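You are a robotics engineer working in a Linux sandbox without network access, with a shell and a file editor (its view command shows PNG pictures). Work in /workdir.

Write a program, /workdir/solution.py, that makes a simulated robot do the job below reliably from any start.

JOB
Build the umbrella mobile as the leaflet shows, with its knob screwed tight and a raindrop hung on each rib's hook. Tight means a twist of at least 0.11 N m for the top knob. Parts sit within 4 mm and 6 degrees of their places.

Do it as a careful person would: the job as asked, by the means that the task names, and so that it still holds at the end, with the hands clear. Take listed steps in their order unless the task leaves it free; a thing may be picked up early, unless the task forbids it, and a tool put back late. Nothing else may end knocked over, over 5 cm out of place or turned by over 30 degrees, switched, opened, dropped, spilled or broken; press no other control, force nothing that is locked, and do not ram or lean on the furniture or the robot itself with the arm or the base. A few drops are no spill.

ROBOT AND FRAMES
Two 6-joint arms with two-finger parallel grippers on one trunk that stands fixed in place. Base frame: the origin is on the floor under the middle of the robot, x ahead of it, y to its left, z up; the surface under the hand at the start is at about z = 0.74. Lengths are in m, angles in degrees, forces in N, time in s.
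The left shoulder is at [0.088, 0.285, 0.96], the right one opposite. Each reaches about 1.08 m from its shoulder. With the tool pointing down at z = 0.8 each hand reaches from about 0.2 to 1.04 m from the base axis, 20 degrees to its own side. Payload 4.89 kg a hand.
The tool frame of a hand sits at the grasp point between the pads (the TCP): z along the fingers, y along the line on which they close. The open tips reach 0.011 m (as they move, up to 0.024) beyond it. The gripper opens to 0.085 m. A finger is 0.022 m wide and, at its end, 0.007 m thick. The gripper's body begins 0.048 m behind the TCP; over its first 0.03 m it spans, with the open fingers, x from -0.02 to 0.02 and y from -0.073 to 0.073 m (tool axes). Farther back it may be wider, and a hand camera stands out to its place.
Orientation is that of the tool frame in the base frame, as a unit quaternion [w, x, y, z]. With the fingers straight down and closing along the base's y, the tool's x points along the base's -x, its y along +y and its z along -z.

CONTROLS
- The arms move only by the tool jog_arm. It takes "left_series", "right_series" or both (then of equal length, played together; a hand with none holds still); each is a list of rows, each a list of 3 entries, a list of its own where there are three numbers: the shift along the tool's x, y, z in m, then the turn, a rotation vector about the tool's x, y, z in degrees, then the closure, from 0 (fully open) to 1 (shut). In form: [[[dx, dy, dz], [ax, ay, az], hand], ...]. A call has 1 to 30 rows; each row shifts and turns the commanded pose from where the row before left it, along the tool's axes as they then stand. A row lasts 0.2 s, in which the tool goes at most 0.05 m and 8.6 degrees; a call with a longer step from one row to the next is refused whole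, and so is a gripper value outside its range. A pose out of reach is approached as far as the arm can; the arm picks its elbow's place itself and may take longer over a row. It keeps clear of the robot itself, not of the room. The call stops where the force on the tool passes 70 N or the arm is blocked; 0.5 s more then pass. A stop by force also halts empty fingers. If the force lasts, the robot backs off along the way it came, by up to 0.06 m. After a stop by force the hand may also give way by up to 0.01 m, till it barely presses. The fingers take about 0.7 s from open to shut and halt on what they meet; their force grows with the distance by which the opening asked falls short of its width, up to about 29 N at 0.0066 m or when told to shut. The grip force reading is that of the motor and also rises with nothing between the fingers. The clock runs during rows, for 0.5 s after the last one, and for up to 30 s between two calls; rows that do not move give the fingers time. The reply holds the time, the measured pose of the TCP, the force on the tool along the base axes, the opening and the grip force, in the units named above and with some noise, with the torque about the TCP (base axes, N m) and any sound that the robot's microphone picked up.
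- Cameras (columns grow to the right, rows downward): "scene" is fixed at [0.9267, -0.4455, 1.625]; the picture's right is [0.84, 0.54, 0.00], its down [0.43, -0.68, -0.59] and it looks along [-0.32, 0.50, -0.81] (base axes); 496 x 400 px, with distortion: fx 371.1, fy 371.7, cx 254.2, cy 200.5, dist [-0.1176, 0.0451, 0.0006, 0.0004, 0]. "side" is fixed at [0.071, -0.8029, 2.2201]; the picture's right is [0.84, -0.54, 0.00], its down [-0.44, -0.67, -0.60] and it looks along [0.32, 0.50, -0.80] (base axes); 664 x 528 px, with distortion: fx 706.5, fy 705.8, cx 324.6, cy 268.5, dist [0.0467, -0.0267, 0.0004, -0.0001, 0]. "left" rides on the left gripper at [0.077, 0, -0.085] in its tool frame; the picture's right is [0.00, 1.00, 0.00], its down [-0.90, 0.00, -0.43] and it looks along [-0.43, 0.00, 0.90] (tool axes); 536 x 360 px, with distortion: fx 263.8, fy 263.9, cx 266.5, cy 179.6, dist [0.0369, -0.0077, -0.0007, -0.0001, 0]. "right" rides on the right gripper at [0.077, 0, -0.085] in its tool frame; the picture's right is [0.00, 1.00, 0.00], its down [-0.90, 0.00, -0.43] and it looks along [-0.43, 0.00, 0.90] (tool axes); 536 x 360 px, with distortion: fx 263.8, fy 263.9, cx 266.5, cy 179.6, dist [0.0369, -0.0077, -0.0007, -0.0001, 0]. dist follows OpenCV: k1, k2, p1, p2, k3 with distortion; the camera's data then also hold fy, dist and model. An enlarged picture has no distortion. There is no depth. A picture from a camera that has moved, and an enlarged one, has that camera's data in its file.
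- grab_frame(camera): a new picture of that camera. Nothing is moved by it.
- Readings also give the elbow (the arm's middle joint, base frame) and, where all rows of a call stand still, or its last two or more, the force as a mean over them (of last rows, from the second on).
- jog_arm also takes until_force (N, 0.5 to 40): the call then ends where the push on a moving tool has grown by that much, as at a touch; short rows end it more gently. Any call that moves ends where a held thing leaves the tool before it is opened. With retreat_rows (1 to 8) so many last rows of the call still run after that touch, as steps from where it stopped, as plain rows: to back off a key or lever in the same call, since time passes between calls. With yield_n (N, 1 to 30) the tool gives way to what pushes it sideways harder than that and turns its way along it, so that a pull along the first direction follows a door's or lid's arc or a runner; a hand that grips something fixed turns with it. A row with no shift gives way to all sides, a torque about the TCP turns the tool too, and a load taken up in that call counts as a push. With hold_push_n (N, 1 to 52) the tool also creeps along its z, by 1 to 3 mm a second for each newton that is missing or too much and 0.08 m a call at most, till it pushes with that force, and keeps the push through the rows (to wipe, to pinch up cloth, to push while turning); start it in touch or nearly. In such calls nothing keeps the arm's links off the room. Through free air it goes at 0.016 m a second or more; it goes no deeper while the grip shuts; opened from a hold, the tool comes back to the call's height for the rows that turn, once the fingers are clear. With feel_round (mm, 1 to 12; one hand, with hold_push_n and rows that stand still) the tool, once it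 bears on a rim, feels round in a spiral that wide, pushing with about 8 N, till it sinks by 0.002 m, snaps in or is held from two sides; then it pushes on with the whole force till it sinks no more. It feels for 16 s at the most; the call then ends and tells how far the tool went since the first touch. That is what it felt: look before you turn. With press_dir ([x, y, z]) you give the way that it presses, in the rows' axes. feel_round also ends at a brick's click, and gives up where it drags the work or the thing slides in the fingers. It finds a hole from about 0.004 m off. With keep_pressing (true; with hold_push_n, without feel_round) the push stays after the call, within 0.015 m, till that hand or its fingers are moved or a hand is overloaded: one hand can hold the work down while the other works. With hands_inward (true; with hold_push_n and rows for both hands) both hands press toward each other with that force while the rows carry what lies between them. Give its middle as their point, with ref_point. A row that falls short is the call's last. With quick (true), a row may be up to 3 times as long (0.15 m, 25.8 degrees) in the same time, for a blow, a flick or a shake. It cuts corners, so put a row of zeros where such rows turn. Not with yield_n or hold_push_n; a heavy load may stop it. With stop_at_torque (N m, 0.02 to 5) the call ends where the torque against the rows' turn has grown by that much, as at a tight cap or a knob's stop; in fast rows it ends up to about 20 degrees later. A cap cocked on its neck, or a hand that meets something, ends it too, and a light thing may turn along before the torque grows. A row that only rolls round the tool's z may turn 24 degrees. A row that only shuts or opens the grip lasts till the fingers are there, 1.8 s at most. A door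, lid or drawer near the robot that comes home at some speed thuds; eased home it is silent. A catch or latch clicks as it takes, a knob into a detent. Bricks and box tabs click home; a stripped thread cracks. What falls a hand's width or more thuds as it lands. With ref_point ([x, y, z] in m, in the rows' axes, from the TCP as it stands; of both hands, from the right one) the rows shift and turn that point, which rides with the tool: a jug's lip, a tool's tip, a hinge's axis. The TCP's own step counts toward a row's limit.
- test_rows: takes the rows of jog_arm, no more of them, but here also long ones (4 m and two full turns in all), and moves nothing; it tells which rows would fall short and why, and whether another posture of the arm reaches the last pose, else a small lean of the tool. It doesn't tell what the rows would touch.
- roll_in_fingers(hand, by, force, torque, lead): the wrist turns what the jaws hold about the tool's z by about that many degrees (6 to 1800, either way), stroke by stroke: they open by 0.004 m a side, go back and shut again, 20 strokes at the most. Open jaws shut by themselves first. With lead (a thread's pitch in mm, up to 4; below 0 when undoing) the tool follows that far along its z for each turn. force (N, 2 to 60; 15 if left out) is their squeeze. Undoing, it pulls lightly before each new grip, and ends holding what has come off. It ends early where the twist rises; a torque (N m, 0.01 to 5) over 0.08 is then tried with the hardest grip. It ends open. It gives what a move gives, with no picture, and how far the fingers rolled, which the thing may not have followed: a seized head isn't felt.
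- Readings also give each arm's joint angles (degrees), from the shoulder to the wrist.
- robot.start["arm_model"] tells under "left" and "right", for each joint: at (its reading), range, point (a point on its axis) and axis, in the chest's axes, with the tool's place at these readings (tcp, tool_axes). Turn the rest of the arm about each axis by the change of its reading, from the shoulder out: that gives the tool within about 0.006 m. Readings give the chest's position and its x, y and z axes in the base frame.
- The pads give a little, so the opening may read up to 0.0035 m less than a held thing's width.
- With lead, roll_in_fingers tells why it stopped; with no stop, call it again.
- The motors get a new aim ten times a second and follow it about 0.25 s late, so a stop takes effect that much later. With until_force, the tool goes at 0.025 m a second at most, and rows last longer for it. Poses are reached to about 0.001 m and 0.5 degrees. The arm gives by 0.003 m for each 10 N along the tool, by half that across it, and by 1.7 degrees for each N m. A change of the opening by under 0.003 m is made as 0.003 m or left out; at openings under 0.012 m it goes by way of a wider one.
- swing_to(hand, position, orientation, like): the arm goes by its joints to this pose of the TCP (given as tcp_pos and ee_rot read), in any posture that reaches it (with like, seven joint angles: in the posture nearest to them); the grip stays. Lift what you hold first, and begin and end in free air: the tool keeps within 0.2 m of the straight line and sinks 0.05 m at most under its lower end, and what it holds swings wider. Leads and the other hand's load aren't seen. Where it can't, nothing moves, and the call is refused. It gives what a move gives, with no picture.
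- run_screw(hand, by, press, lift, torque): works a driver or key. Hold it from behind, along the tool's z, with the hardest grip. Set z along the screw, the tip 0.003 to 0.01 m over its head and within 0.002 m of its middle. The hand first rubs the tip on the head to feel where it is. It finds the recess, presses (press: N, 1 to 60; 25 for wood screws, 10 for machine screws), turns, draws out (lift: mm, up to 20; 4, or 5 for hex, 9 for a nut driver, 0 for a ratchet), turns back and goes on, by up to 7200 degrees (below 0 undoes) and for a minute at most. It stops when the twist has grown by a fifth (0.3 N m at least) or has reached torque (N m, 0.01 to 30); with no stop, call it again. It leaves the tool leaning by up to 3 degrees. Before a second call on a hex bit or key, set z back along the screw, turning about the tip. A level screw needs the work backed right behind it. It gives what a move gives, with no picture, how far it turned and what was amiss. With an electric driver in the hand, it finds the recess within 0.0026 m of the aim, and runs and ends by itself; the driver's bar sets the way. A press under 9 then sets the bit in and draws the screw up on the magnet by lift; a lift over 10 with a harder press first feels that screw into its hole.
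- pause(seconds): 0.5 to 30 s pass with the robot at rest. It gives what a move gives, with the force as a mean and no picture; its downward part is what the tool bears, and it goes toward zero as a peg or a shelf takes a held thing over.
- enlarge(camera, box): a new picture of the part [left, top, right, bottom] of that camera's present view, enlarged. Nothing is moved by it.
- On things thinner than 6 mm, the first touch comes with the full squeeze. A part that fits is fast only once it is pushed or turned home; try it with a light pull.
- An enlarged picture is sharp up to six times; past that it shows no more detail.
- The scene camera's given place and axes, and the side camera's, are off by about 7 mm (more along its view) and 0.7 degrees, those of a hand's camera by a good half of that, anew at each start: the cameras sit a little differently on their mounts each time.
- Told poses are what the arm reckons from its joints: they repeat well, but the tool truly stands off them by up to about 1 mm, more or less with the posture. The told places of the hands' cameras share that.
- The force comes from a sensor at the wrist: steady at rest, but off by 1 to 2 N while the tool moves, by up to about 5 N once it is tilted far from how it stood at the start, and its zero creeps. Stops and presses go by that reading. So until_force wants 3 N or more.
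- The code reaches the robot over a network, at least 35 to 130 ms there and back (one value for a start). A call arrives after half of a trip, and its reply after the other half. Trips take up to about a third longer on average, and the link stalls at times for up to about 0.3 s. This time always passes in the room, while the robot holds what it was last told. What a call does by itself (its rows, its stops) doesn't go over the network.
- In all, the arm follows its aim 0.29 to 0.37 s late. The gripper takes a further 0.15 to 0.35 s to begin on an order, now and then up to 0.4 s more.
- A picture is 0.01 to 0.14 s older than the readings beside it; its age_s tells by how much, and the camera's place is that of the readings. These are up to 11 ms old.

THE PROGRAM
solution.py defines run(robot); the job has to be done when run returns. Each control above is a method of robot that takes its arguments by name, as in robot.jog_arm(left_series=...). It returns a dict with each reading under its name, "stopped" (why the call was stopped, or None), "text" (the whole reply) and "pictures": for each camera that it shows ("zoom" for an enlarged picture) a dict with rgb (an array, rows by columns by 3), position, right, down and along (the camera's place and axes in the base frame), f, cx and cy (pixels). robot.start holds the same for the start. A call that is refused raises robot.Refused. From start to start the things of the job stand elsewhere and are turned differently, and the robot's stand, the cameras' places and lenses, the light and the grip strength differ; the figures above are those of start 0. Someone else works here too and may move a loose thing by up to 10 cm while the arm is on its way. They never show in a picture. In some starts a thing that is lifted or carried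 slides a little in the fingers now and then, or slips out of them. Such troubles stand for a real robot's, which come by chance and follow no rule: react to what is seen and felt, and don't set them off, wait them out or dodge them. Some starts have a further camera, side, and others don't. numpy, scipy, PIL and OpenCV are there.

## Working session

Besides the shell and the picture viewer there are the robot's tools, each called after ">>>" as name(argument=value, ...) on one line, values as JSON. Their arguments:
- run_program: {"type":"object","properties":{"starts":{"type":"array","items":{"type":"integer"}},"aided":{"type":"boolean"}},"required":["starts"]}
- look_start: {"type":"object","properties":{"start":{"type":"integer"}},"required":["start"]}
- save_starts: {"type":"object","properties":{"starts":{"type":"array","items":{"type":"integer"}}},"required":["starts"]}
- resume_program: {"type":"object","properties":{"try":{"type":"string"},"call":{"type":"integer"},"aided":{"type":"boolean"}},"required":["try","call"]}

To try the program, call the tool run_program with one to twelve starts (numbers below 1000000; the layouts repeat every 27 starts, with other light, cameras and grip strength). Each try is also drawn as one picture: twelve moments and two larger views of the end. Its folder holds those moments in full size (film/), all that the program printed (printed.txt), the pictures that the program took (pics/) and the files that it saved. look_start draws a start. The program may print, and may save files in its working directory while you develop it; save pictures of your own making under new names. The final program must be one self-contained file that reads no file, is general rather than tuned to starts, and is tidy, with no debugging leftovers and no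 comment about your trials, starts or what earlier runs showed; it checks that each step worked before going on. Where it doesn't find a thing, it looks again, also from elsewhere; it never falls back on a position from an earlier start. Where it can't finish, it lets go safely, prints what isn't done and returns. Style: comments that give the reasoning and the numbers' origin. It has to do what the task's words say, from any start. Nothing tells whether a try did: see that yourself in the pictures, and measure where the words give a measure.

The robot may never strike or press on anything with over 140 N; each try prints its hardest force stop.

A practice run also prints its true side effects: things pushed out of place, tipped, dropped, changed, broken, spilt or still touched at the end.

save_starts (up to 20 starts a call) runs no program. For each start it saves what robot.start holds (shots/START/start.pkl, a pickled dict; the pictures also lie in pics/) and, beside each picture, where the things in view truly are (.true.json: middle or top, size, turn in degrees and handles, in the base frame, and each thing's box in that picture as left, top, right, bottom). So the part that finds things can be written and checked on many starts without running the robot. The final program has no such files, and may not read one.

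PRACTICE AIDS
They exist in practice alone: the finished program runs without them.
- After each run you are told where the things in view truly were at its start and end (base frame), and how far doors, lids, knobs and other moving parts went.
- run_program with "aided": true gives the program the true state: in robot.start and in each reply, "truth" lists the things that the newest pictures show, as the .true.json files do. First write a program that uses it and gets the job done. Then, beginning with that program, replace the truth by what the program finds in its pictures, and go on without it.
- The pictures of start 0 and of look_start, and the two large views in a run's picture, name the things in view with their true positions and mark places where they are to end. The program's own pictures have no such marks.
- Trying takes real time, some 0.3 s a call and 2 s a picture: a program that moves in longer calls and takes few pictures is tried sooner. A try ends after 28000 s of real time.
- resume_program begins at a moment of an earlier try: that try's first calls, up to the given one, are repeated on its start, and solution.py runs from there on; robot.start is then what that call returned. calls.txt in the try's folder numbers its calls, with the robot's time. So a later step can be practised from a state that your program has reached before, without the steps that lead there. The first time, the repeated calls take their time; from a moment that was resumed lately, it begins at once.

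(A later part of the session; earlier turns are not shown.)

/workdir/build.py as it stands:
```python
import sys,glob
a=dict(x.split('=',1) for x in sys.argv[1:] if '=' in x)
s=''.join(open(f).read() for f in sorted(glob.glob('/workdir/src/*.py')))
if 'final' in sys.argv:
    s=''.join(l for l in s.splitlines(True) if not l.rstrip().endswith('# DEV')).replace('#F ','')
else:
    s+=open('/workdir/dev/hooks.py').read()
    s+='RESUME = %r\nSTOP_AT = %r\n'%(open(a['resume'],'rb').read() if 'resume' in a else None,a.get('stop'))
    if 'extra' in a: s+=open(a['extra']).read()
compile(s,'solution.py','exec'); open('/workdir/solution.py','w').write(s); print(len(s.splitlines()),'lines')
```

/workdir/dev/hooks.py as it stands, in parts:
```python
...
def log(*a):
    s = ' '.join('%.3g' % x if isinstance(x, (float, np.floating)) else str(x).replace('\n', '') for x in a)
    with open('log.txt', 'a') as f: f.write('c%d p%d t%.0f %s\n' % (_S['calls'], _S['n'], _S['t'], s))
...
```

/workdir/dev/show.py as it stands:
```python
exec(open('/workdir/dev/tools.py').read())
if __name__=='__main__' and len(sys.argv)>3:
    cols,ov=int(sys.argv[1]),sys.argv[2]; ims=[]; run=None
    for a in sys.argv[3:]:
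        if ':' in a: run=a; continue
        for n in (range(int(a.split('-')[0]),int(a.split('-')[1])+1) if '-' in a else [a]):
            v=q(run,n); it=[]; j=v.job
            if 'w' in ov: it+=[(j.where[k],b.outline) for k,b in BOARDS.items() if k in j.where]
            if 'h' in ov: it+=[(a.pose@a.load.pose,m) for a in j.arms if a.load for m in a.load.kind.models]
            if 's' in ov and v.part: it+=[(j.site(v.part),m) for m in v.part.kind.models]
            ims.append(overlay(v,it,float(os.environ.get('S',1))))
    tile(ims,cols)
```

>>> run_program(starts=[29,32,34,37,28,31,33,35])

```text
start 29: the program ran to its end; ended at 344 s after 170 calls; force stops 0; side effects: none; picture: runs/018_start29/film.png
truly, at the start (base frame, m): puddle base middle [0.715, -0.019, 0.758], turned -10.0 degrees; plywood duck middle [0.654, -0.343, 0.772], turned -94.0 degrees; plywood duck middle [0.699, -0.346, 0.772], turned -94.0 degrees; plywood splash middle [0.745, -0.349, 0.772], turned -94.0 degrees; plywood splash middle [0.791, -0.352, 0.772], turned -94.0 degrees; mobile mast middle [0.825, -0.221, 0.849], turned -94.0 degrees; slotted hub middle [0.677, -0.224, 0.772], turned -94.0 degrees; umbrella rib middle [0.573, 0.19, 0.782], turned -63.0 degrees; hanging raindrop middle [0.521, 0.293, 0.781], turned -63.0 degrees; umbrella rib middle [0.605, 0.206, 0.782], turned -63.0 degrees; hanging raindrop middle [0.553, 0.309, 0.781], turned -63.0 degrees; umbrella rib middle [0.637, 0.223, 0.782], turned -63.0 degrees; hanging raindrop middle [0.585, 0.325, 0.781], turned -63.0 degrees; umbrella rib middle [0.669, 0.239, 0.782], turned -63.0 degrees; hanging raindrop middle [0.617, 0.341, 0.781], turned -63.0 degrees; umbrella rib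 middle [0.701, 0.255, 0.782], turned -63.0 degrees
truly, at the end (base frame, m): puddle base middle [0.683, 0.0, 0.758], turned -10.0 degrees; plywood duck middle [0.715, -0.053, 0.774], turned -10.0 degrees; plywood duck middle [0.622, -0.036, 0.774], turned -10.0 degrees; plywood splash middle [0.734, 0.021, 0.774], turned -10.0 degrees; plywood splash middle [0.631, 0.04, 0.774], turned 170.0 degrees; mobile mast middle [0.676, -0.003, 0.853], turned -70.0 degrees; slotted hub middle [0.676, -0.003, 0.89], turned -70.0 degrees; umbrella rib middle [0.573, 0.19, 0.782], turned -63.0 degrees; hanging raindrop middle [0.521, 0.293, 0.781], turned -63.0 degrees; umbrella rib middle [0.605, 0.206, 0.782], turned -63.0 degrees; hanging raindrop middle [0.553, 0.309, 0.781], turned -63.0 degrees; umbrella rib middle [0.637, 0.223, 0.782], turned -63.0 degrees; hanging raindrop middle [0.585, 0.325, 0.781], turned -63.0 degrees; umbrella rib middle [0.669, 0.239, 0.782], turned -63.0 degrees; hanging raindrop middle [0.617, 0.341, 0.781], turned -63.0 degrees; umbrella rib middle [0.701, 0.255, 0.782], turned -63.0 degrees

start 32: the program ran to its end; ended at 399 s after 188 calls; force stops 0; side effects: none; picture: runs/018_start32/film.png
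truly, at the start (base frame, m): puddle base middle [0.566, -0.037, 0.758], turned 10.0 degrees; plywood duck middle [0.676, -0.32, 0.772], turned -108.0 degrees; plywood duck middle [0.72, -0.334, 0.772], turned -108.0 degrees; plywood splash middle [0.764, -0.348, 0.772], turned -108.0 degrees; plywood splash middle [0.808, -0.362, 0.772], turned -108.0 degrees; mobile mast middle [0.871, -0.241, 0.849], turned -108.0 degrees; slotted hub middle [0.726, -0.21, 0.772], turned -108.0 degrees; umbrella rib middle [0.553, 0.224, 0.782], turned -85.0 degrees; hanging raindrop middle [0.543, 0.339, 0.781], turned -85.0 degrees; umbrella rib middle [0.589, 0.227, 0.782], turned -85.0 degrees; hanging raindrop middle [0.579, 0.342, 0.781], turned -85.0 degrees; umbrella rib middle [0.625, 0.231, 0.782], turned -85.0 degrees; hanging raindrop middle [0.615, 0.345, 0.781], turned -85.0 degrees; umbrella rib middle [0.661, 0.234, 0.782], turned -85.0 degrees; hanging raindrop middle [0.651, 0.348, 0.781], turned -85.0 degrees; umbrella rib middle [0.697, 0.237, 0.782], turned -85.0 degrees
truly, at the end (base frame, m): puddle base middle [0.566, -0.037, 0.758], turned 10.0 degrees; plywood duck middle [0.614, -0.075, 0.774], turned 10.0 degrees; plywood duck middle [0.522, -0.092, 0.774], turned 9.0 degrees; plywood splash middle [0.606, 0.0, 0.774], turned -169.0 degrees; plywood splash middle [0.504, -0.018, 0.774], turned 10.0 degrees; mobile mast middle [0.561, -0.042, 0.853], turned -50.0 degrees; slotted hub middle [0.561, -0.042, 0.89], turned -50.0 degrees; umbrella rib middle [0.553, 0.224, 0.782], turned -85.0 degrees; hanging raindrop middle [0.543, 0.339, 0.781], turned -85.0 degrees; umbrella rib middle [0.589, 0.227, 0.782], turned -85.0 degrees; hanging raindrop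 middle [0.579, 0.342, 0.781], turned -85.0 degrees; umbrella rib middle [0.625, 0.231, 0.782], turned -85.0 degrees; hanging raindrop middle [0.615, 0.345, 0.781], turned -85.0 degrees; umbrella rib middle [0.661, 0.234, 0.782], turned -85.0 degrees; hanging raindrop middle [0.651, 0.348, 0.781], turned -85.0 degrees; umbrella rib middle [0.697, 0.237, 0.782], turned -85.0 degrees

start 34: the program ran to its end; ended at 422 s after 202 calls; force stops 0; side effects: none; picture: runs/018_start34/film.png
truly, at the start (base frame, m): puddle base middle [0.735, -0.023, 0.758], turned 178.0 degrees; plywood duck middle [0.634, -0.336, 0.772], turned -76.0 degrees; plywood duck middle [0.678, -0.325, 0.772], turned -76.0 degrees; plywood splash middle [0.723, -0.313, 0.772], turned -76.0 degrees; plywood splash middle [0.768, -0.302, 0.772], turned -76.0 degrees; mobile mast middle [0.759, -0.166, 0.849], turned -76.0 degrees; slotted hub middle [0.618, -0.215, 0.772], turned -76.0 degrees; umbrella rib middle [0.569, 0.276, 0.782], turned -117.0 degrees; hanging raindrop middle [0.621, 0.378, 0.781], turned -117.0 degrees; umbrella rib middle [0.601, 0.259, 0.782], turned -117.0 degrees; hanging raindrop middle [0.653, 0.362, 0.781], turned -117.0 degrees; umbrella rib middle [0.633, 0.243, 0.782], turned -117.0 degrees; hanging raindrop middle [0.685, 0.346, 0.781], turned -117.0 degrees; umbrella rib middle [0.666, 0.227, 0.782], turned -117.0 degrees; hanging raindrop middle [0.717, 0.33, 0.781], turned -117.0 degrees; umbrella rib middle [0.698, 0.211, 0.782], turned -117.0 degrees
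truly, at the end (base frame, m): puddle base middle [0.663, -0.013, 0.758], turned 178.0 degrees; plywood duck middle [0.624, 0.034, 0.774], turned 179.0 degrees; plywood duck middle [0.718, 0.031, 0.774], turned 178.0 degrees; plywood splash middle [0.616, -0.042, 0.774], turned -2.0 degrees; plywood splash middle [0.72, -0.045, 0.774], turned 179.0 degrees; mobile mast middle [0.67, -0.009, 0.853], turned -62.0 degrees; slotted hub middle [0.669, -0.009, 0.89], turned -62.0 degrees; umbrella rib middle [0.569, 0.276, 0.782], turned -117.0 degrees; hanging raindrop middle [0.621, 0.378, 0.781], turned -117.0 degrees; umbrella rib middle [0.601, 0.259, 0.782], turned -117.0 degrees; hanging raindrop middle [0.653, 0.362, 0.781], turned -117.0 degrees; umbrella rib middle [0.633, 0.243, 0.782], turned -117.0 degrees; hanging raindrop middle [0.685, 0.346, 0.781], turned -117.0 degrees; umbrella rib middle [0.666, 0.227, 0.782], turned -117.0 degrees; hanging raindrop middle [0.717, 0.33, 0.781], turned -117.0 degrees; umbrella rib middle [0.698, 0.211, 0.782], turned -117.0 degrees
Trouble: the splash 1 has slipped out of the fingers.

start 37: the program ran to its end; ended at 325 s after 165 calls; force stops 0; side effects: none; picture: runs/018_start37/film.png
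truly, at the start (base frame, m): puddle base middle [0.64, 0.046, 0.758], turned -45.0 degrees; plywood duck middle [0.615, -0.269, 0.772], turned -92.0 degrees; plywood duck middle [0.661, -0.271, 0.772], turned -92.0 degrees; plywood splash middle [0.707, -0.272, 0.772], turned -92.0 degrees; plywood splash middle [0.753, -0.274, 0.772], turned -92.0 degrees; mobile mast middle [0.782, -0.141, 0.849], turned -92.0 degrees; slotted hub middle [0.634, -0.149, 0.772], turned -92.0 degrees; umbrella rib middle [0.747, 0.299, 0.782], turned -93.0 degrees; hanging raindrop middle [0.754, 0.414, 0.781], turned -93.0 degrees; umbrella rib middle [0.783, 0.297, 0.782], turned -93.0 degrees; hanging raindrop middle [0.789, 0.412, 0.781], turned -93.0 degrees; umbrella rib middle [0.819, 0.295, 0.782], turned -93.0 degrees; hanging raindrop middle [0.825, 0.409, 0.781], turned -93.0 degrees; umbrella rib middle [0.855, 0.293, 0.782], turned -93.0 degrees; hanging raindrop middle [0.861, 0.407, 0.781], turned -93.0 degrees; umbrella rib middle [0.891, 0.29, 0.782], turned -93.0 degrees
truly, at the end (base frame, m): puddle base middle [0.64, 0.046, 0.758], turned -45.0 degrees; plywood duck middle [0.635, -0.014, 0.774], turned -45.0 degrees; plywood duck middle [0.57, 0.053, 0.774], turned -46.0 degrees; plywood splash middle [0.693, 0.035, 0.774], turned 134.0 degrees; plywood splash middle [0.62, 0.109, 0.774], turned 135.0 degrees; mobile mast middle [0.632, 0.048, 0.853], turned -45.0 degrees; slotted hub middle [0.633, 0.048, 0.89], turned -45.0 degrees; umbrella rib middle [0.747, 0.299, 0.782], turned -93.0 degrees; hanging raindrop middle [0.754, 0.414, 0.781], turned -93.0 degrees; umbrella rib middle [0.783, 0.297, 0.782], turned -93.0 degrees; hanging raindrop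 middle [0.789, 0.412, 0.781], turned -93.0 degrees; umbrella rib middle [0.819, 0.295, 0.782], turned -93.0 degrees; hanging raindrop middle [0.825, 0.409, 0.781], turned -93.0 degrees; umbrella rib middle [0.855, 0.293, 0.782], turned -93.0 degrees; hanging raindrop middle [0.861, 0.407, 0.781], turned -93.0 degrees; umbrella rib middle [0.891, 0.29, 0.782], turned -93.0 degrees

start 28: the program ran to its end; ended at 355 s after 178 calls; force stops 0; side effects: none; picture: runs/018_start28/film.png
truly, at the start (base frame, m): puddle base middle [0.747, -0.039, 0.758], turned 6.0 degrees; plywood duck middle [0.673, -0.347, 0.772], turned -87.0 degrees; plywood duck middle [0.719, -0.345, 0.772], turned -87.0 degrees; plywood splash middle [0.765, -0.342, 0.772], turned -87.0 degrees; plywood splash middle [0.811, -0.339, 0.772], turned -87.0 degrees; mobile mast middle [0.828, -0.204, 0.849], turned -87.0 degrees; slotted hub middle [0.681, -0.226, 0.772], turned -87.0 degrees; umbrella rib middle [0.541, 0.255, 0.782], turned -118.0 degrees; hanging raindrop middle [0.596, 0.356, 0.781], turned -118.0 degrees; umbrella rib middle [0.573, 0.238, 0.782], turned -118.0 degrees; hanging raindrop middle [0.627, 0.339, 0.781], turned -118.0 degrees; umbrella rib middle [0.604, 0.221, 0.782], turned -118.0 degrees; hanging raindrop middle [0.659, 0.322, 0.781], turned -118.0 degrees; umbrella rib middle [0.636, 0.204, 0.782], turned -118.0 degrees; hanging raindrop middle [0.691, 0.305, 0.781], turned -118.0 degrees; umbrella rib middle [0.668, 0.186, 0.782], turned -118.0 degrees
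truly, at the end (base frame, m): puddle base middle [0.665, -0.017, 0.758], turned 6.0 degrees; plywood duck middle [0.711, -0.058, 0.774], turned 6.0 degrees; plywood duck middle [0.617, -0.069, 0.774], turned 6.0 degrees; plywood splash middle [0.708, 0.018, 0.774], turned 6.0 degrees; plywood splash middle [0.604, 0.006, 0.774], turned -174.0 degrees; mobile mast middle [0.66, -0.022, 0.853], turned -53.0 degrees; slotted hub middle [0.659, -0.022, 0.89], turned -54.0 degrees; umbrella rib middle [0.541, 0.255, 0.782], turned -118.0 degrees; hanging raindrop middle [0.596, 0.356, 0.781], turned -118.0 degrees; umbrella rib middle [0.573, 0.238, 0.782], turned -118.0 degrees; hanging raindrop middle [0.627, 0.339, 0.781], turned -118.0 degrees; umbrella rib middle [0.604, 0.221, 0.782], turned -118.0 degrees; hanging raindrop middle [0.659, 0.322, 0.781], turned -118.0 degrees; umbrella rib middle [0.636, 0.204, 0.782], turned -118.0 degrees; hanging raindrop middle [0.691, 0.305, 0.781], turned -118.0 degrees; umbrella rib middle [0.668, 0.186, 0.782], turned -118.0 degrees

start 31: the program ran to its end; ended at 429 s after 213 calls; force stops 0; side effects: none; picture: runs/018_start31/film.png
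truly, at the start (base frame, m): puddle base middle [0.597, -0.006, 0.758], turned 111.0 degrees; plywood duck middle [0.586, -0.397, 0.772], turned -56.0 degrees; plywood duck middle [0.624, -0.371, 0.772], turned -56.0 degrees; plywood splash middle [0.662, -0.346, 0.772], turned -56.0 degrees; plywood splash middle [0.701, -0.32, 0.772], turned -56.0 degrees; mobile mast middle [0.647, -0.195, 0.849], turned -56.0 degrees; slotted hub middle [0.531, -0.289, 0.772], turned -56.0 degrees; umbrella rib middle [0.566, 0.257, 0.782], turned -92.0 degrees; hanging raindrop middle [0.57, 0.372, 0.781], turned -92.0 degrees; umbrella rib middle [0.602, 0.256, 0.782], turned -92.0 degrees; hanging raindrop middle [0.606, 0.371, 0.781], turned -92.0 degrees; umbrella rib middle [0.638, 0.254, 0.782], turned -92.0 degrees; hanging raindrop middle [0.642, 0.369, 0.781], turned -92.0 degrees; umbrella rib middle [0.674, 0.253, 0.782], turned -92.0 degrees; hanging raindrop middle [0.678, 0.368, 0.781], turned -92.0 degrees; umbrella rib middle [0.71, 0.252, 0.782], turned -92.0 degrees
truly, at the end (base frame, m): puddle base middle [0.662, -0.012, 0.758], turned 112.0 degrees; plywood duck middle [0.69, 0.043, 0.774], turned 112.0 degrees; plywood duck middle [0.725, -0.044, 0.774], turned 112.0 degrees; plywood splash middle [0.617, 0.019, 0.774], turned 112.0 degrees; plywood splash middle [0.656, -0.077, 0.774], turned 112.0 degrees; mobile mast middle [0.668, -0.016, 0.853], turned -68.0 degrees; slotted hub middle [0.668, -0.016, 0.89], turned -8.0 degrees; umbrella rib middle [0.566, 0.257, 0.782], turned -92.0 degrees; hanging raindrop middle [0.57, 0.372, 0.781], turned -92.0 degrees; umbrella rib middle [0.602, 0.256, 0.782], turned -92.0 degrees; hanging raindrop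 middle [0.606, 0.371, 0.781], turned -92.0 degrees; umbrella rib middle [0.638, 0.254, 0.782], turned -92.0 degrees; hanging raindrop middle [0.642, 0.369, 0.781], turned -92.0 degrees; umbrella rib middle [0.674, 0.253, 0.782], turned -92.0 degrees; hanging raindrop middle [0.678, 0.368, 0.781], turned -92.0 degrees; umbrella rib middle [0.71, 0.252, 0.782], turned -92.0 degrees
Trouble: the base was not where it had been.

start 33: the program ran to its end; ended at 336 s after 176 calls; force stops 0; side effects: none; picture: runs/018_start33/film.png
truly, at the start (base frame, m): puddle base middle [0.811, 0.045, 0.758], turned -141.0 degrees; plywood duck middle [0.682, -0.305, 0.772], turned -77.0 degrees; plywood duck middle [0.727, -0.294, 0.772], turned -77.0 degrees; plywood splash middle [0.772, -0.283, 0.772], turned -77.0 degrees; plywood splash middle [0.816, -0.272, 0.772], turned -77.0 degrees; mobile mast middle [0.808, -0.136, 0.849], turned -77.0 degrees; slotted hub middle [0.668, -0.185, 0.772], turned -77.0 degrees; umbrella rib middle [0.757, 0.285, 0.782], turned -80.0 degrees; hanging raindrop middle [0.738, 0.398, 0.781], turned -80.0 degrees; umbrella rib middle [0.793, 0.291, 0.782], turned -80.0 degrees; hanging raindrop middle [0.773, 0.404, 0.781], turned -80.0 degrees; umbrella rib middle [0.828, 0.297, 0.782], turned -80.0 degrees; hanging raindrop middle [0.809, 0.41, 0.781], turned -80.0 degrees; umbrella rib middle [0.864, 0.303, 0.782], turned -80.0 degrees; hanging raindrop middle [0.844, 0.416, 0.781], turned -80.0 degrees; umbrella rib middle [0.899, 0.309, 0.782], turned -80.0 degrees
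truly, at the end (base frame, m): puddle base middle [0.669, -0.002, 0.758], turned -140.0 degrees; plywood duck middle [0.609, 0.007, 0.774], turned -140.0 degrees; plywood duck middle [0.681, 0.067, 0.774], turned -141.0 degrees; plywood splash middle [0.653, -0.055, 0.774], turned 40.0 degrees; plywood splash middle [0.733, 0.011, 0.774], turned -140.0 degrees; mobile mast middle [0.672, 0.005, 0.853], turned -80.0 degrees; slotted hub middle [0.671, 0.004, 0.89], turned -80.0 degrees; umbrella rib middle [0.757, 0.285, 0.782], turned -80.0 degrees; hanging raindrop middle [0.738, 0.398, 0.781], turned -80.0 degrees; umbrella rib middle [0.793, 0.291, 0.782], turned -80.0 degrees; hanging raindrop middle [0.773, 0.404, 0.781], turned -80.0 degrees; umbrella rib middle [0.828, 0.297, 0.782], turned -80.0 degrees; hanging raindrop middle [0.809, 0.41, 0.781], turned -80.0 degrees; umbrella rib middle [0.864, 0.303, 0.782], turned -80.0 degrees; hanging raindrop middle [0.844, 0.416, 0.781], turned -80.0 degrees; umbrella rib middle [0.899, 0.309, 0.782], turned -80.0 degrees

start 35: the program ran to its end; ended at 343 s after 170 calls; force stops 0; side effects: none; picture: runs/018_start35/film.png
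truly, at the start (base frame, m): puddle base middle [0.764, 0.067, 0.758], turned 177.0 degrees; plywood duck middle [0.756, -0.214, 0.772], turned -112.0 degrees; plywood duck middle [0.799, -0.231, 0.772], turned -112.0 degrees; plywood splash middle [0.842, -0.248, 0.772], turned -112.0 degrees; plywood splash middle [0.885, -0.264, 0.772], turned -112.0 degrees; mobile mast middle [0.957, -0.149, 0.849], turned -112.0 degrees; slotted hub middle [0.814, -0.107, 0.772], turned -112.0 degrees; umbrella rib middle [0.674, 0.267, 0.782], turned -60.0 degrees; hanging raindrop middle [0.616, 0.366, 0.781], turned -60.0 degrees; umbrella rib middle [0.705, 0.285, 0.782], turned -60.0 degrees; hanging raindrop middle [0.647, 0.385, 0.781], turned -60.0 degrees; umbrella rib middle [0.736, 0.303, 0.782], turned -60.0 degrees; hanging raindrop middle [0.678, 0.403, 0.781], turned -60.0 degrees; umbrella rib middle [0.767, 0.321, 0.782], turned -60.0 degrees; hanging raindrop middle [0.709, 0.421, 0.781], turned -60.0 degrees; umbrella rib middle [0.798, 0.339, 0.782], turned -60.0 degrees
truly, at the end (base frame, m): puddle base middle [0.665, 0.004, 0.758], turned 176.0 degrees; plywood duck middle [0.628, 0.052, 0.774], turned 176.0 degrees; plywood duck middle [0.722, 0.046, 0.774], turned 176.0 degrees; plywood splash middle [0.617, -0.024, 0.774], turned 176.0 degrees; plywood splash middle [0.722, -0.03, 0.774], turned 176.0 degrees; mobile mast middle [0.672, 0.007, 0.853], turned -124.0 degrees; slotted hub middle [0.672, 0.007, 0.89], turned -124.0 degrees; umbrella rib middle [0.674, 0.267, 0.782], turned -60.0 degrees; hanging raindrop middle [0.616, 0.366, 0.781], turned -60.0 degrees; umbrella rib middle [0.705, 0.285, 0.782], turned -60.0 degrees; hanging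 raindrop middle [0.647, 0.385, 0.781], turned -60.0 degrees; umbrella rib middle [0.736, 0.303, 0.782], turned -60.0 degrees; hanging raindrop middle [0.678, 0.403, 0.781], turned -60.0 degrees; umbrella rib middle [0.767, 0.321, 0.782], turned -60.0 degrees; hanging raindrop middle [0.709, 0.421, 0.781], turned -60.0 degrees; umbrella rib middle [0.798, 0.339, 0.782], turned -60.0 degrees
```

```bash
cd /workdir && cat > dev/g.sh <<'E'
#!/bin/bash
# dev/g.sh RUN 'regex' [width]
for d in /workdir/runs/$1_start*; do echo "=== ${d##*_start}"; grep -E "$2" $d/log.txt | cut -d' ' -f1,2,4- | sed 's/  */ /g; s/\[ /[/g; s/ \]/]/g; s/-0\. /0. /g; s/\[0. 0. 0. 0. 0. 0.\]/0/' | cut -c1-${3:-140}; done
E
chmod +x dev/g.sh; dev/g.sh 018 "(inspect|felt|confirm) (mast|hub)|TROUBLE|locate|closer|gather|pass |STOPPED|CRASH"
```

```text
=== 28
c146 p38 inspect mast [0.11 -0.38 -2.81 -0.01 -0.13 0.] [0.77 0.09 0.34 0.81 0.48 0.58]
c152 p39 felt mast 6 0 True [-0.4 -0.28 1.81] [0.1 0.2 0.3]
c156 p40 confirm mast left [1.25 0.33] [[0.74]] 1
c167 p43 inspect hub [0.82 -0.41 -0.21 0.07 -0.06 -0.] [0.76 0.68]
c174 p44 felt hub 6 0 True [1.17 0.14 0.11] [-0.3 -0.1 0.]
c178 p45 confirm hub left [1.14 0.18] [[0.85]] 1
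=== 29
c139 p38 inspect mast [-0.77 -0.74 0.31 -0.05 -0.23 0.] [0.74 0.03 0.32 0.8 0.34 0.39]
c145 p39 felt mast 6 0 True [-0.35 1. -1.02] [-0.3 -0.5 1.4]
c149 p40 confirm mast left [0.38 0.16] [[0.72]] 1
c161 p43 inspect hub [0.83 -0.03 0.23 0.26 -0.14 0.] [0.46 0.43]
c166 p44 felt hub 6 0 True [-0.12 0.5 -0.42] [0.7 -0.3 0.4]
c170 p45 confirm hub left [0.22 0.24] [[0.72]] 1
=== 31
c23 p8 TROUBLE the base was not where it had been
c183 p46 inspect mast [0.02 1.04 -3.5 0.24 -0.23 -0.] [0.81 0.05 0.77 0.74 0.31 0.58]
c188 p47 felt mast 6 0 True [0.18 0.13 2.3] [1. 0.9 0.4]
c189 p47 felt mast 12 0 True [-0.27 0.16 2.2] [0.7 0.9 1.6]
c193 p48 confirm mast left [1.08 0.33] [[0.78]] 1
c203 p51 inspect hub [-1.03 0.07 -0.28 0.09 -0.24 -0.] [0.74 0.63]
c209 p52 felt hub 6 0 True [-0.16 0.09 0.58] [0.8 0.3 1.9]
c213 p53 confirm hub left [0.69 0.07] [[0.81]] 1
=== 32
c115 p31 pass splash 2 176 6.93 4 [-37.54 0. 29.77 0. 105.18 0.] 76.3 -75.2
c128 p32 pass splash 2 12 0.23 4 [3.12 0. 31.67 0. -168. -0.] -77.8 -103
c161 p38 inspect mast [-0.05 0.23 0.51 0.29 -0.05 0.] [0.8 0. 0.48 0.75 0.2 0.13]
c165 p39 felt mast 6 0 True [-0.8 0.11 -1.8] [-0.3 0.1 2.]
c169 p40 confirm mast left [1.47 0.07] [[0.79]] 1
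c179 p43 inspect hub [0.97 -0.29 10.07 -0.04 -0.7 -0.] [0.47 0.5]
c184 p44 felt hub 6 0 True [1.27 0.44 -0.17] [-0.1 -1.1 1.3]
c188 p45 confirm hub left [1.22 0.11] [[0.89]] 1
=== 33
c145 p38 inspect mast [-0.61 -0.68 -1.8 -0.02 -0.26 0.] [0.76 0.06 0.21 0.81 0.2 0.45]
c151 p39 felt mast 6 0 True [-0.87 0.01 0.7] [-0.3 0.1 1.]
c155 p40 confirm mast left [0.69 0.29] [[0.73]] 1
c165 p43 inspect hub [-1.24 -0.22 0.17 0.17 -0.26 0.] [0.74 0.68]
c172 p44 felt hub 6 0 True [0.74 0.33 0.11] [-0.1 0.5 1.]
c176 p45 confirm hub left [0.38 0.03] [[0.71]] 1
=== 34
c101 p28 STOPPED jog_arm stopped in row 6 (right hand): the held thing left the tool; the commanded pose is now the measured one
c101 p28 TROUBLE the splash 1 has slipped out of the fingers
c117 p34 locate splash 1 [0.72 -0.31 0.77] 0.44 [722.27 -320.92 762.79 -12.53 -15.85 -75.47]
c123 p37 closer splash 1 [0.72 -0.32 0.77] 1.1 [720.66 -316.28 765.86 18.07 24.12 -75.21]
c123 p37 gather splash 1 374 0.781 4 [-3.12 0. 31.67 0. 168. 0.] True
c169 p47 inspect mast [-1.29 0.21 -2.45 0.11 -0.18 0.] [0.77 0.03 0.8 0.78 0.3 0.52]
c175 p48 felt mast 6 0 True [-0.18 0.72 1.65] [0.5 0.5 0.5]
c179 p49 confirm mast left [1.29 0.07] [[0.74]] 1
c191 p52 inspect hub [-0.76 1.11 3.38 0.26 -0.37 -0.] [0.24 0.52]
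c198 p53 felt hub 6 0 True [0.61 0.65 -0.68] [0.4 0.6 0.9]
c202 p54 confirm hub left [1.07 0.29] [[0.82]] 1
=== 35
c141 p38 inspect mast [-0.55 0.3 -2.24 0.34 -0.12 -0.] [0.79 0.06 0.35 0.84 0.12 0.65]
c145 p39 felt mast 6 0 True [-0.71 -0.16 1.08] [0.6 -0.1 1.2]
c149 p40 confirm mast left [0.67 0.38] [[0.8]] 1
c160 p43 inspect hub [-1.01 0.46 -0.46 0.07 -0.11 0.] [0.63 0.66]
c166 p44 felt hub 6 0 True [-0.9 -0.09 0.56] [0.3 0. 1.4]
c170 p45 confirm hub left [0.47 0.18] [[0.73]] 1
=== 37
c134 p36 inspect mast [-1.61 1.26 -0.52 0.57 0.03 0.] [0.82 0.02 0.13 0.79 0.3 0.56]
c138 p37 felt mast 6 0 True [0.13 -0.07 0.92] [0. 0.7 1.3]
c142 p38 confirm mast left [0.91 0.15] [[0.74]] 1
c153 p41 inspect hub [-1.24 0.02 -0.54 0.04 0.88 0.] [0.82 0.69]
c160 p42 felt hub 6 0 True [-1.18 -0.27 3.24] [-0.6 -0.4 1.4]
c161 p42 felt hub 12 0 True [-1.54 -0.62 3.23] [-0.2 -0.3 1.4]
c165 p43 confirm hub left [0.64 0.04] [[0.84]] 1
```

```bash
cd /workdir && sed -n '/checkpoint splash 2/,/checkpoint mast/p' runs/018_start32/log.txt | cut -c1-150; dev/g.sh 018 "inspect splash" | tr '\n' ';' | cut -c1-2500; S=1.2 python3 dev/show.py 3 h 018:32 29-34
```

```text
c104 p29 t207 == checkpoint splash 2 stored
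c106 p30 t213 follow tray [ 0.24 -0.05  0.2   0.    0.    0.02] [[0.61]]
c111 p30 t221 gripped splash 2 4.2 4 [ 0.1 -0.4  0.8]
c115 p31 t229 pad [ 0.05  0.   -0.37 -0.   -0.   -0.  ] [[0.48]]
c115 p31 t229 inspect splash 2 [-0.78 -0.   26.69 -0.   -0.01 -0.  ] [0.68]
c115 p31 t229 pass splash 2 176 6.93 4 [-37.54   0.    29.77   0.   105.18   0.  ] 76.3 -75.2
c122 p31 t254 gripped splash 2 4.2 4 [0.6 0.8 0.4]
c128 p32 t270 pad [ 0.69  0.   -0.75 -0.   -0.   -0.  ] [[0.65]]
c128 p32 t270 inspect splash 2 [-0.07  0.    0.54 -0.   -0.4  -0.  ] [0.37]
c128 p32 t270 pass splash 2 12 0.23 4 [   3.12    0.     31.67   -0.   -168.     -0.  ] -77.8 -103
c134 p32 t290 gripped splash 2 4.2 4 [ 0.5 -3.7  2.7]
c140 p33 t307 pad [-1.29  0.    0.62  0.    0.   -0.  ] [[0.]]
c140 p33 t307 inspect splash 2 [ 0.48  0.    0.55  0.    0.31 -0.  ] [0.39]
c142 p34 t312 follow base [-0.19  0.07  0.22  0.    0.    0.22] [[0.47]]
c145 p34 t318 felt splash 2 6 [0. 0. 0. 0. 0. 0.] True [ 0.23  0.5  -0.47] [ 0.6 -0.3  2.3]
c149 p35 t324 confirm splash 2 left [1.16 0.37] [[0.76]] 0.58
c149 p35 t324 == checkpoint mast stored
=== 28;c104 p29 inspect splash 1 [0.92 0. -0.46 0. 0.14 0.] [0.56];c123 p33 inspect splash 2 [-1.02 0. 3.47 0. 0.08 -0.] [0.53];=== 29;c102 p29 inspect splash 1 [1.34 0. 0.11 0. -0.21 -0.] [0.55];c120 p33 inspect splash 2 [-1.66 0. -0.02 0. 0.12 0.] [0.47];=== 31;c131 p37 inspect splash 1 [0.29 0. -0.21 0. -0.19 0.] [0.48];c161 p41 inspect splash 2 [-0.06 0. -0.43 0. 0.01 -0.] [0.37];=== 32;c94 p27 inspect splash 1 [-0.1 0. -0.52 0. -0.24 -0.] [0.47];c115 p31 inspect splash 2 [-0.78 0. 26.69 0. -0.01 -0.] [0.68];c128 p32 inspect splash 2 [-0.07 0. 0.54 0. -0.4 -0.] [0.37];c140 p33 inspect splash 2 [0.48 0. 0.55 0. 0.31 -0.] [0.39];=== 33;c106 p29 inspect splash 1 [1.26 0. -0.05 0.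 0.18 0.] [0.58];c125 p33 inspect splash 2 [-1.26 0. -0.29 0. 0.04 0.] [0.56];=== 34;c134 p38 inspect splash 1 [0.39 0. 0.51 0. 0.23 -0.] [0.52];c151 p42 inspect splash 2 [-1.43 0. 0. 0. -0.02 0.] [0.49];=== 35;c103 p29 inspect splash 1 [-0.95 0. -0.67 0. 0.07 0.] [0.55];c121 p33 inspect splash 2 [-0.43 0. -0.62 0. 0.18 -0.] [0.55];=== 37;c94 p27 inspect splash 1 [0.38 0. -0.32 0. -0.07 -0.] [0.5];c112 p31 inspect splash 2 [0.32 0. 0.09 0. -0.1 0.] [0.48];
```

View /workdir/v/a.png

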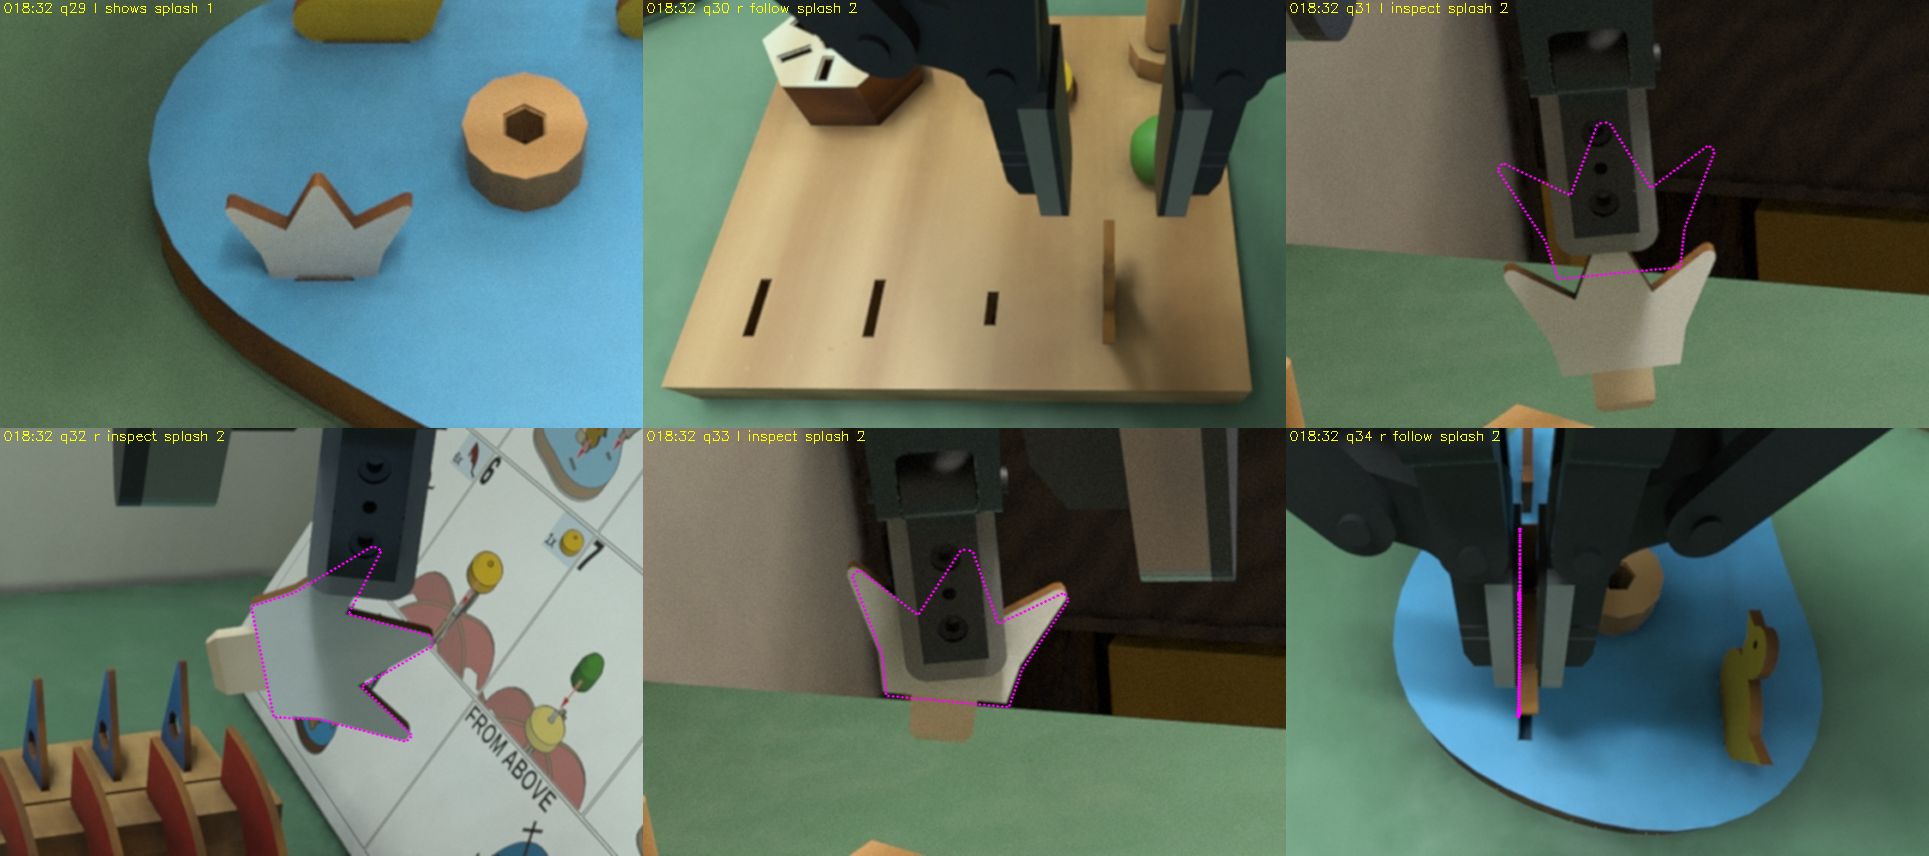

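```bash
cd /workdir && python3 build.py
```

```text
1767 lines
```

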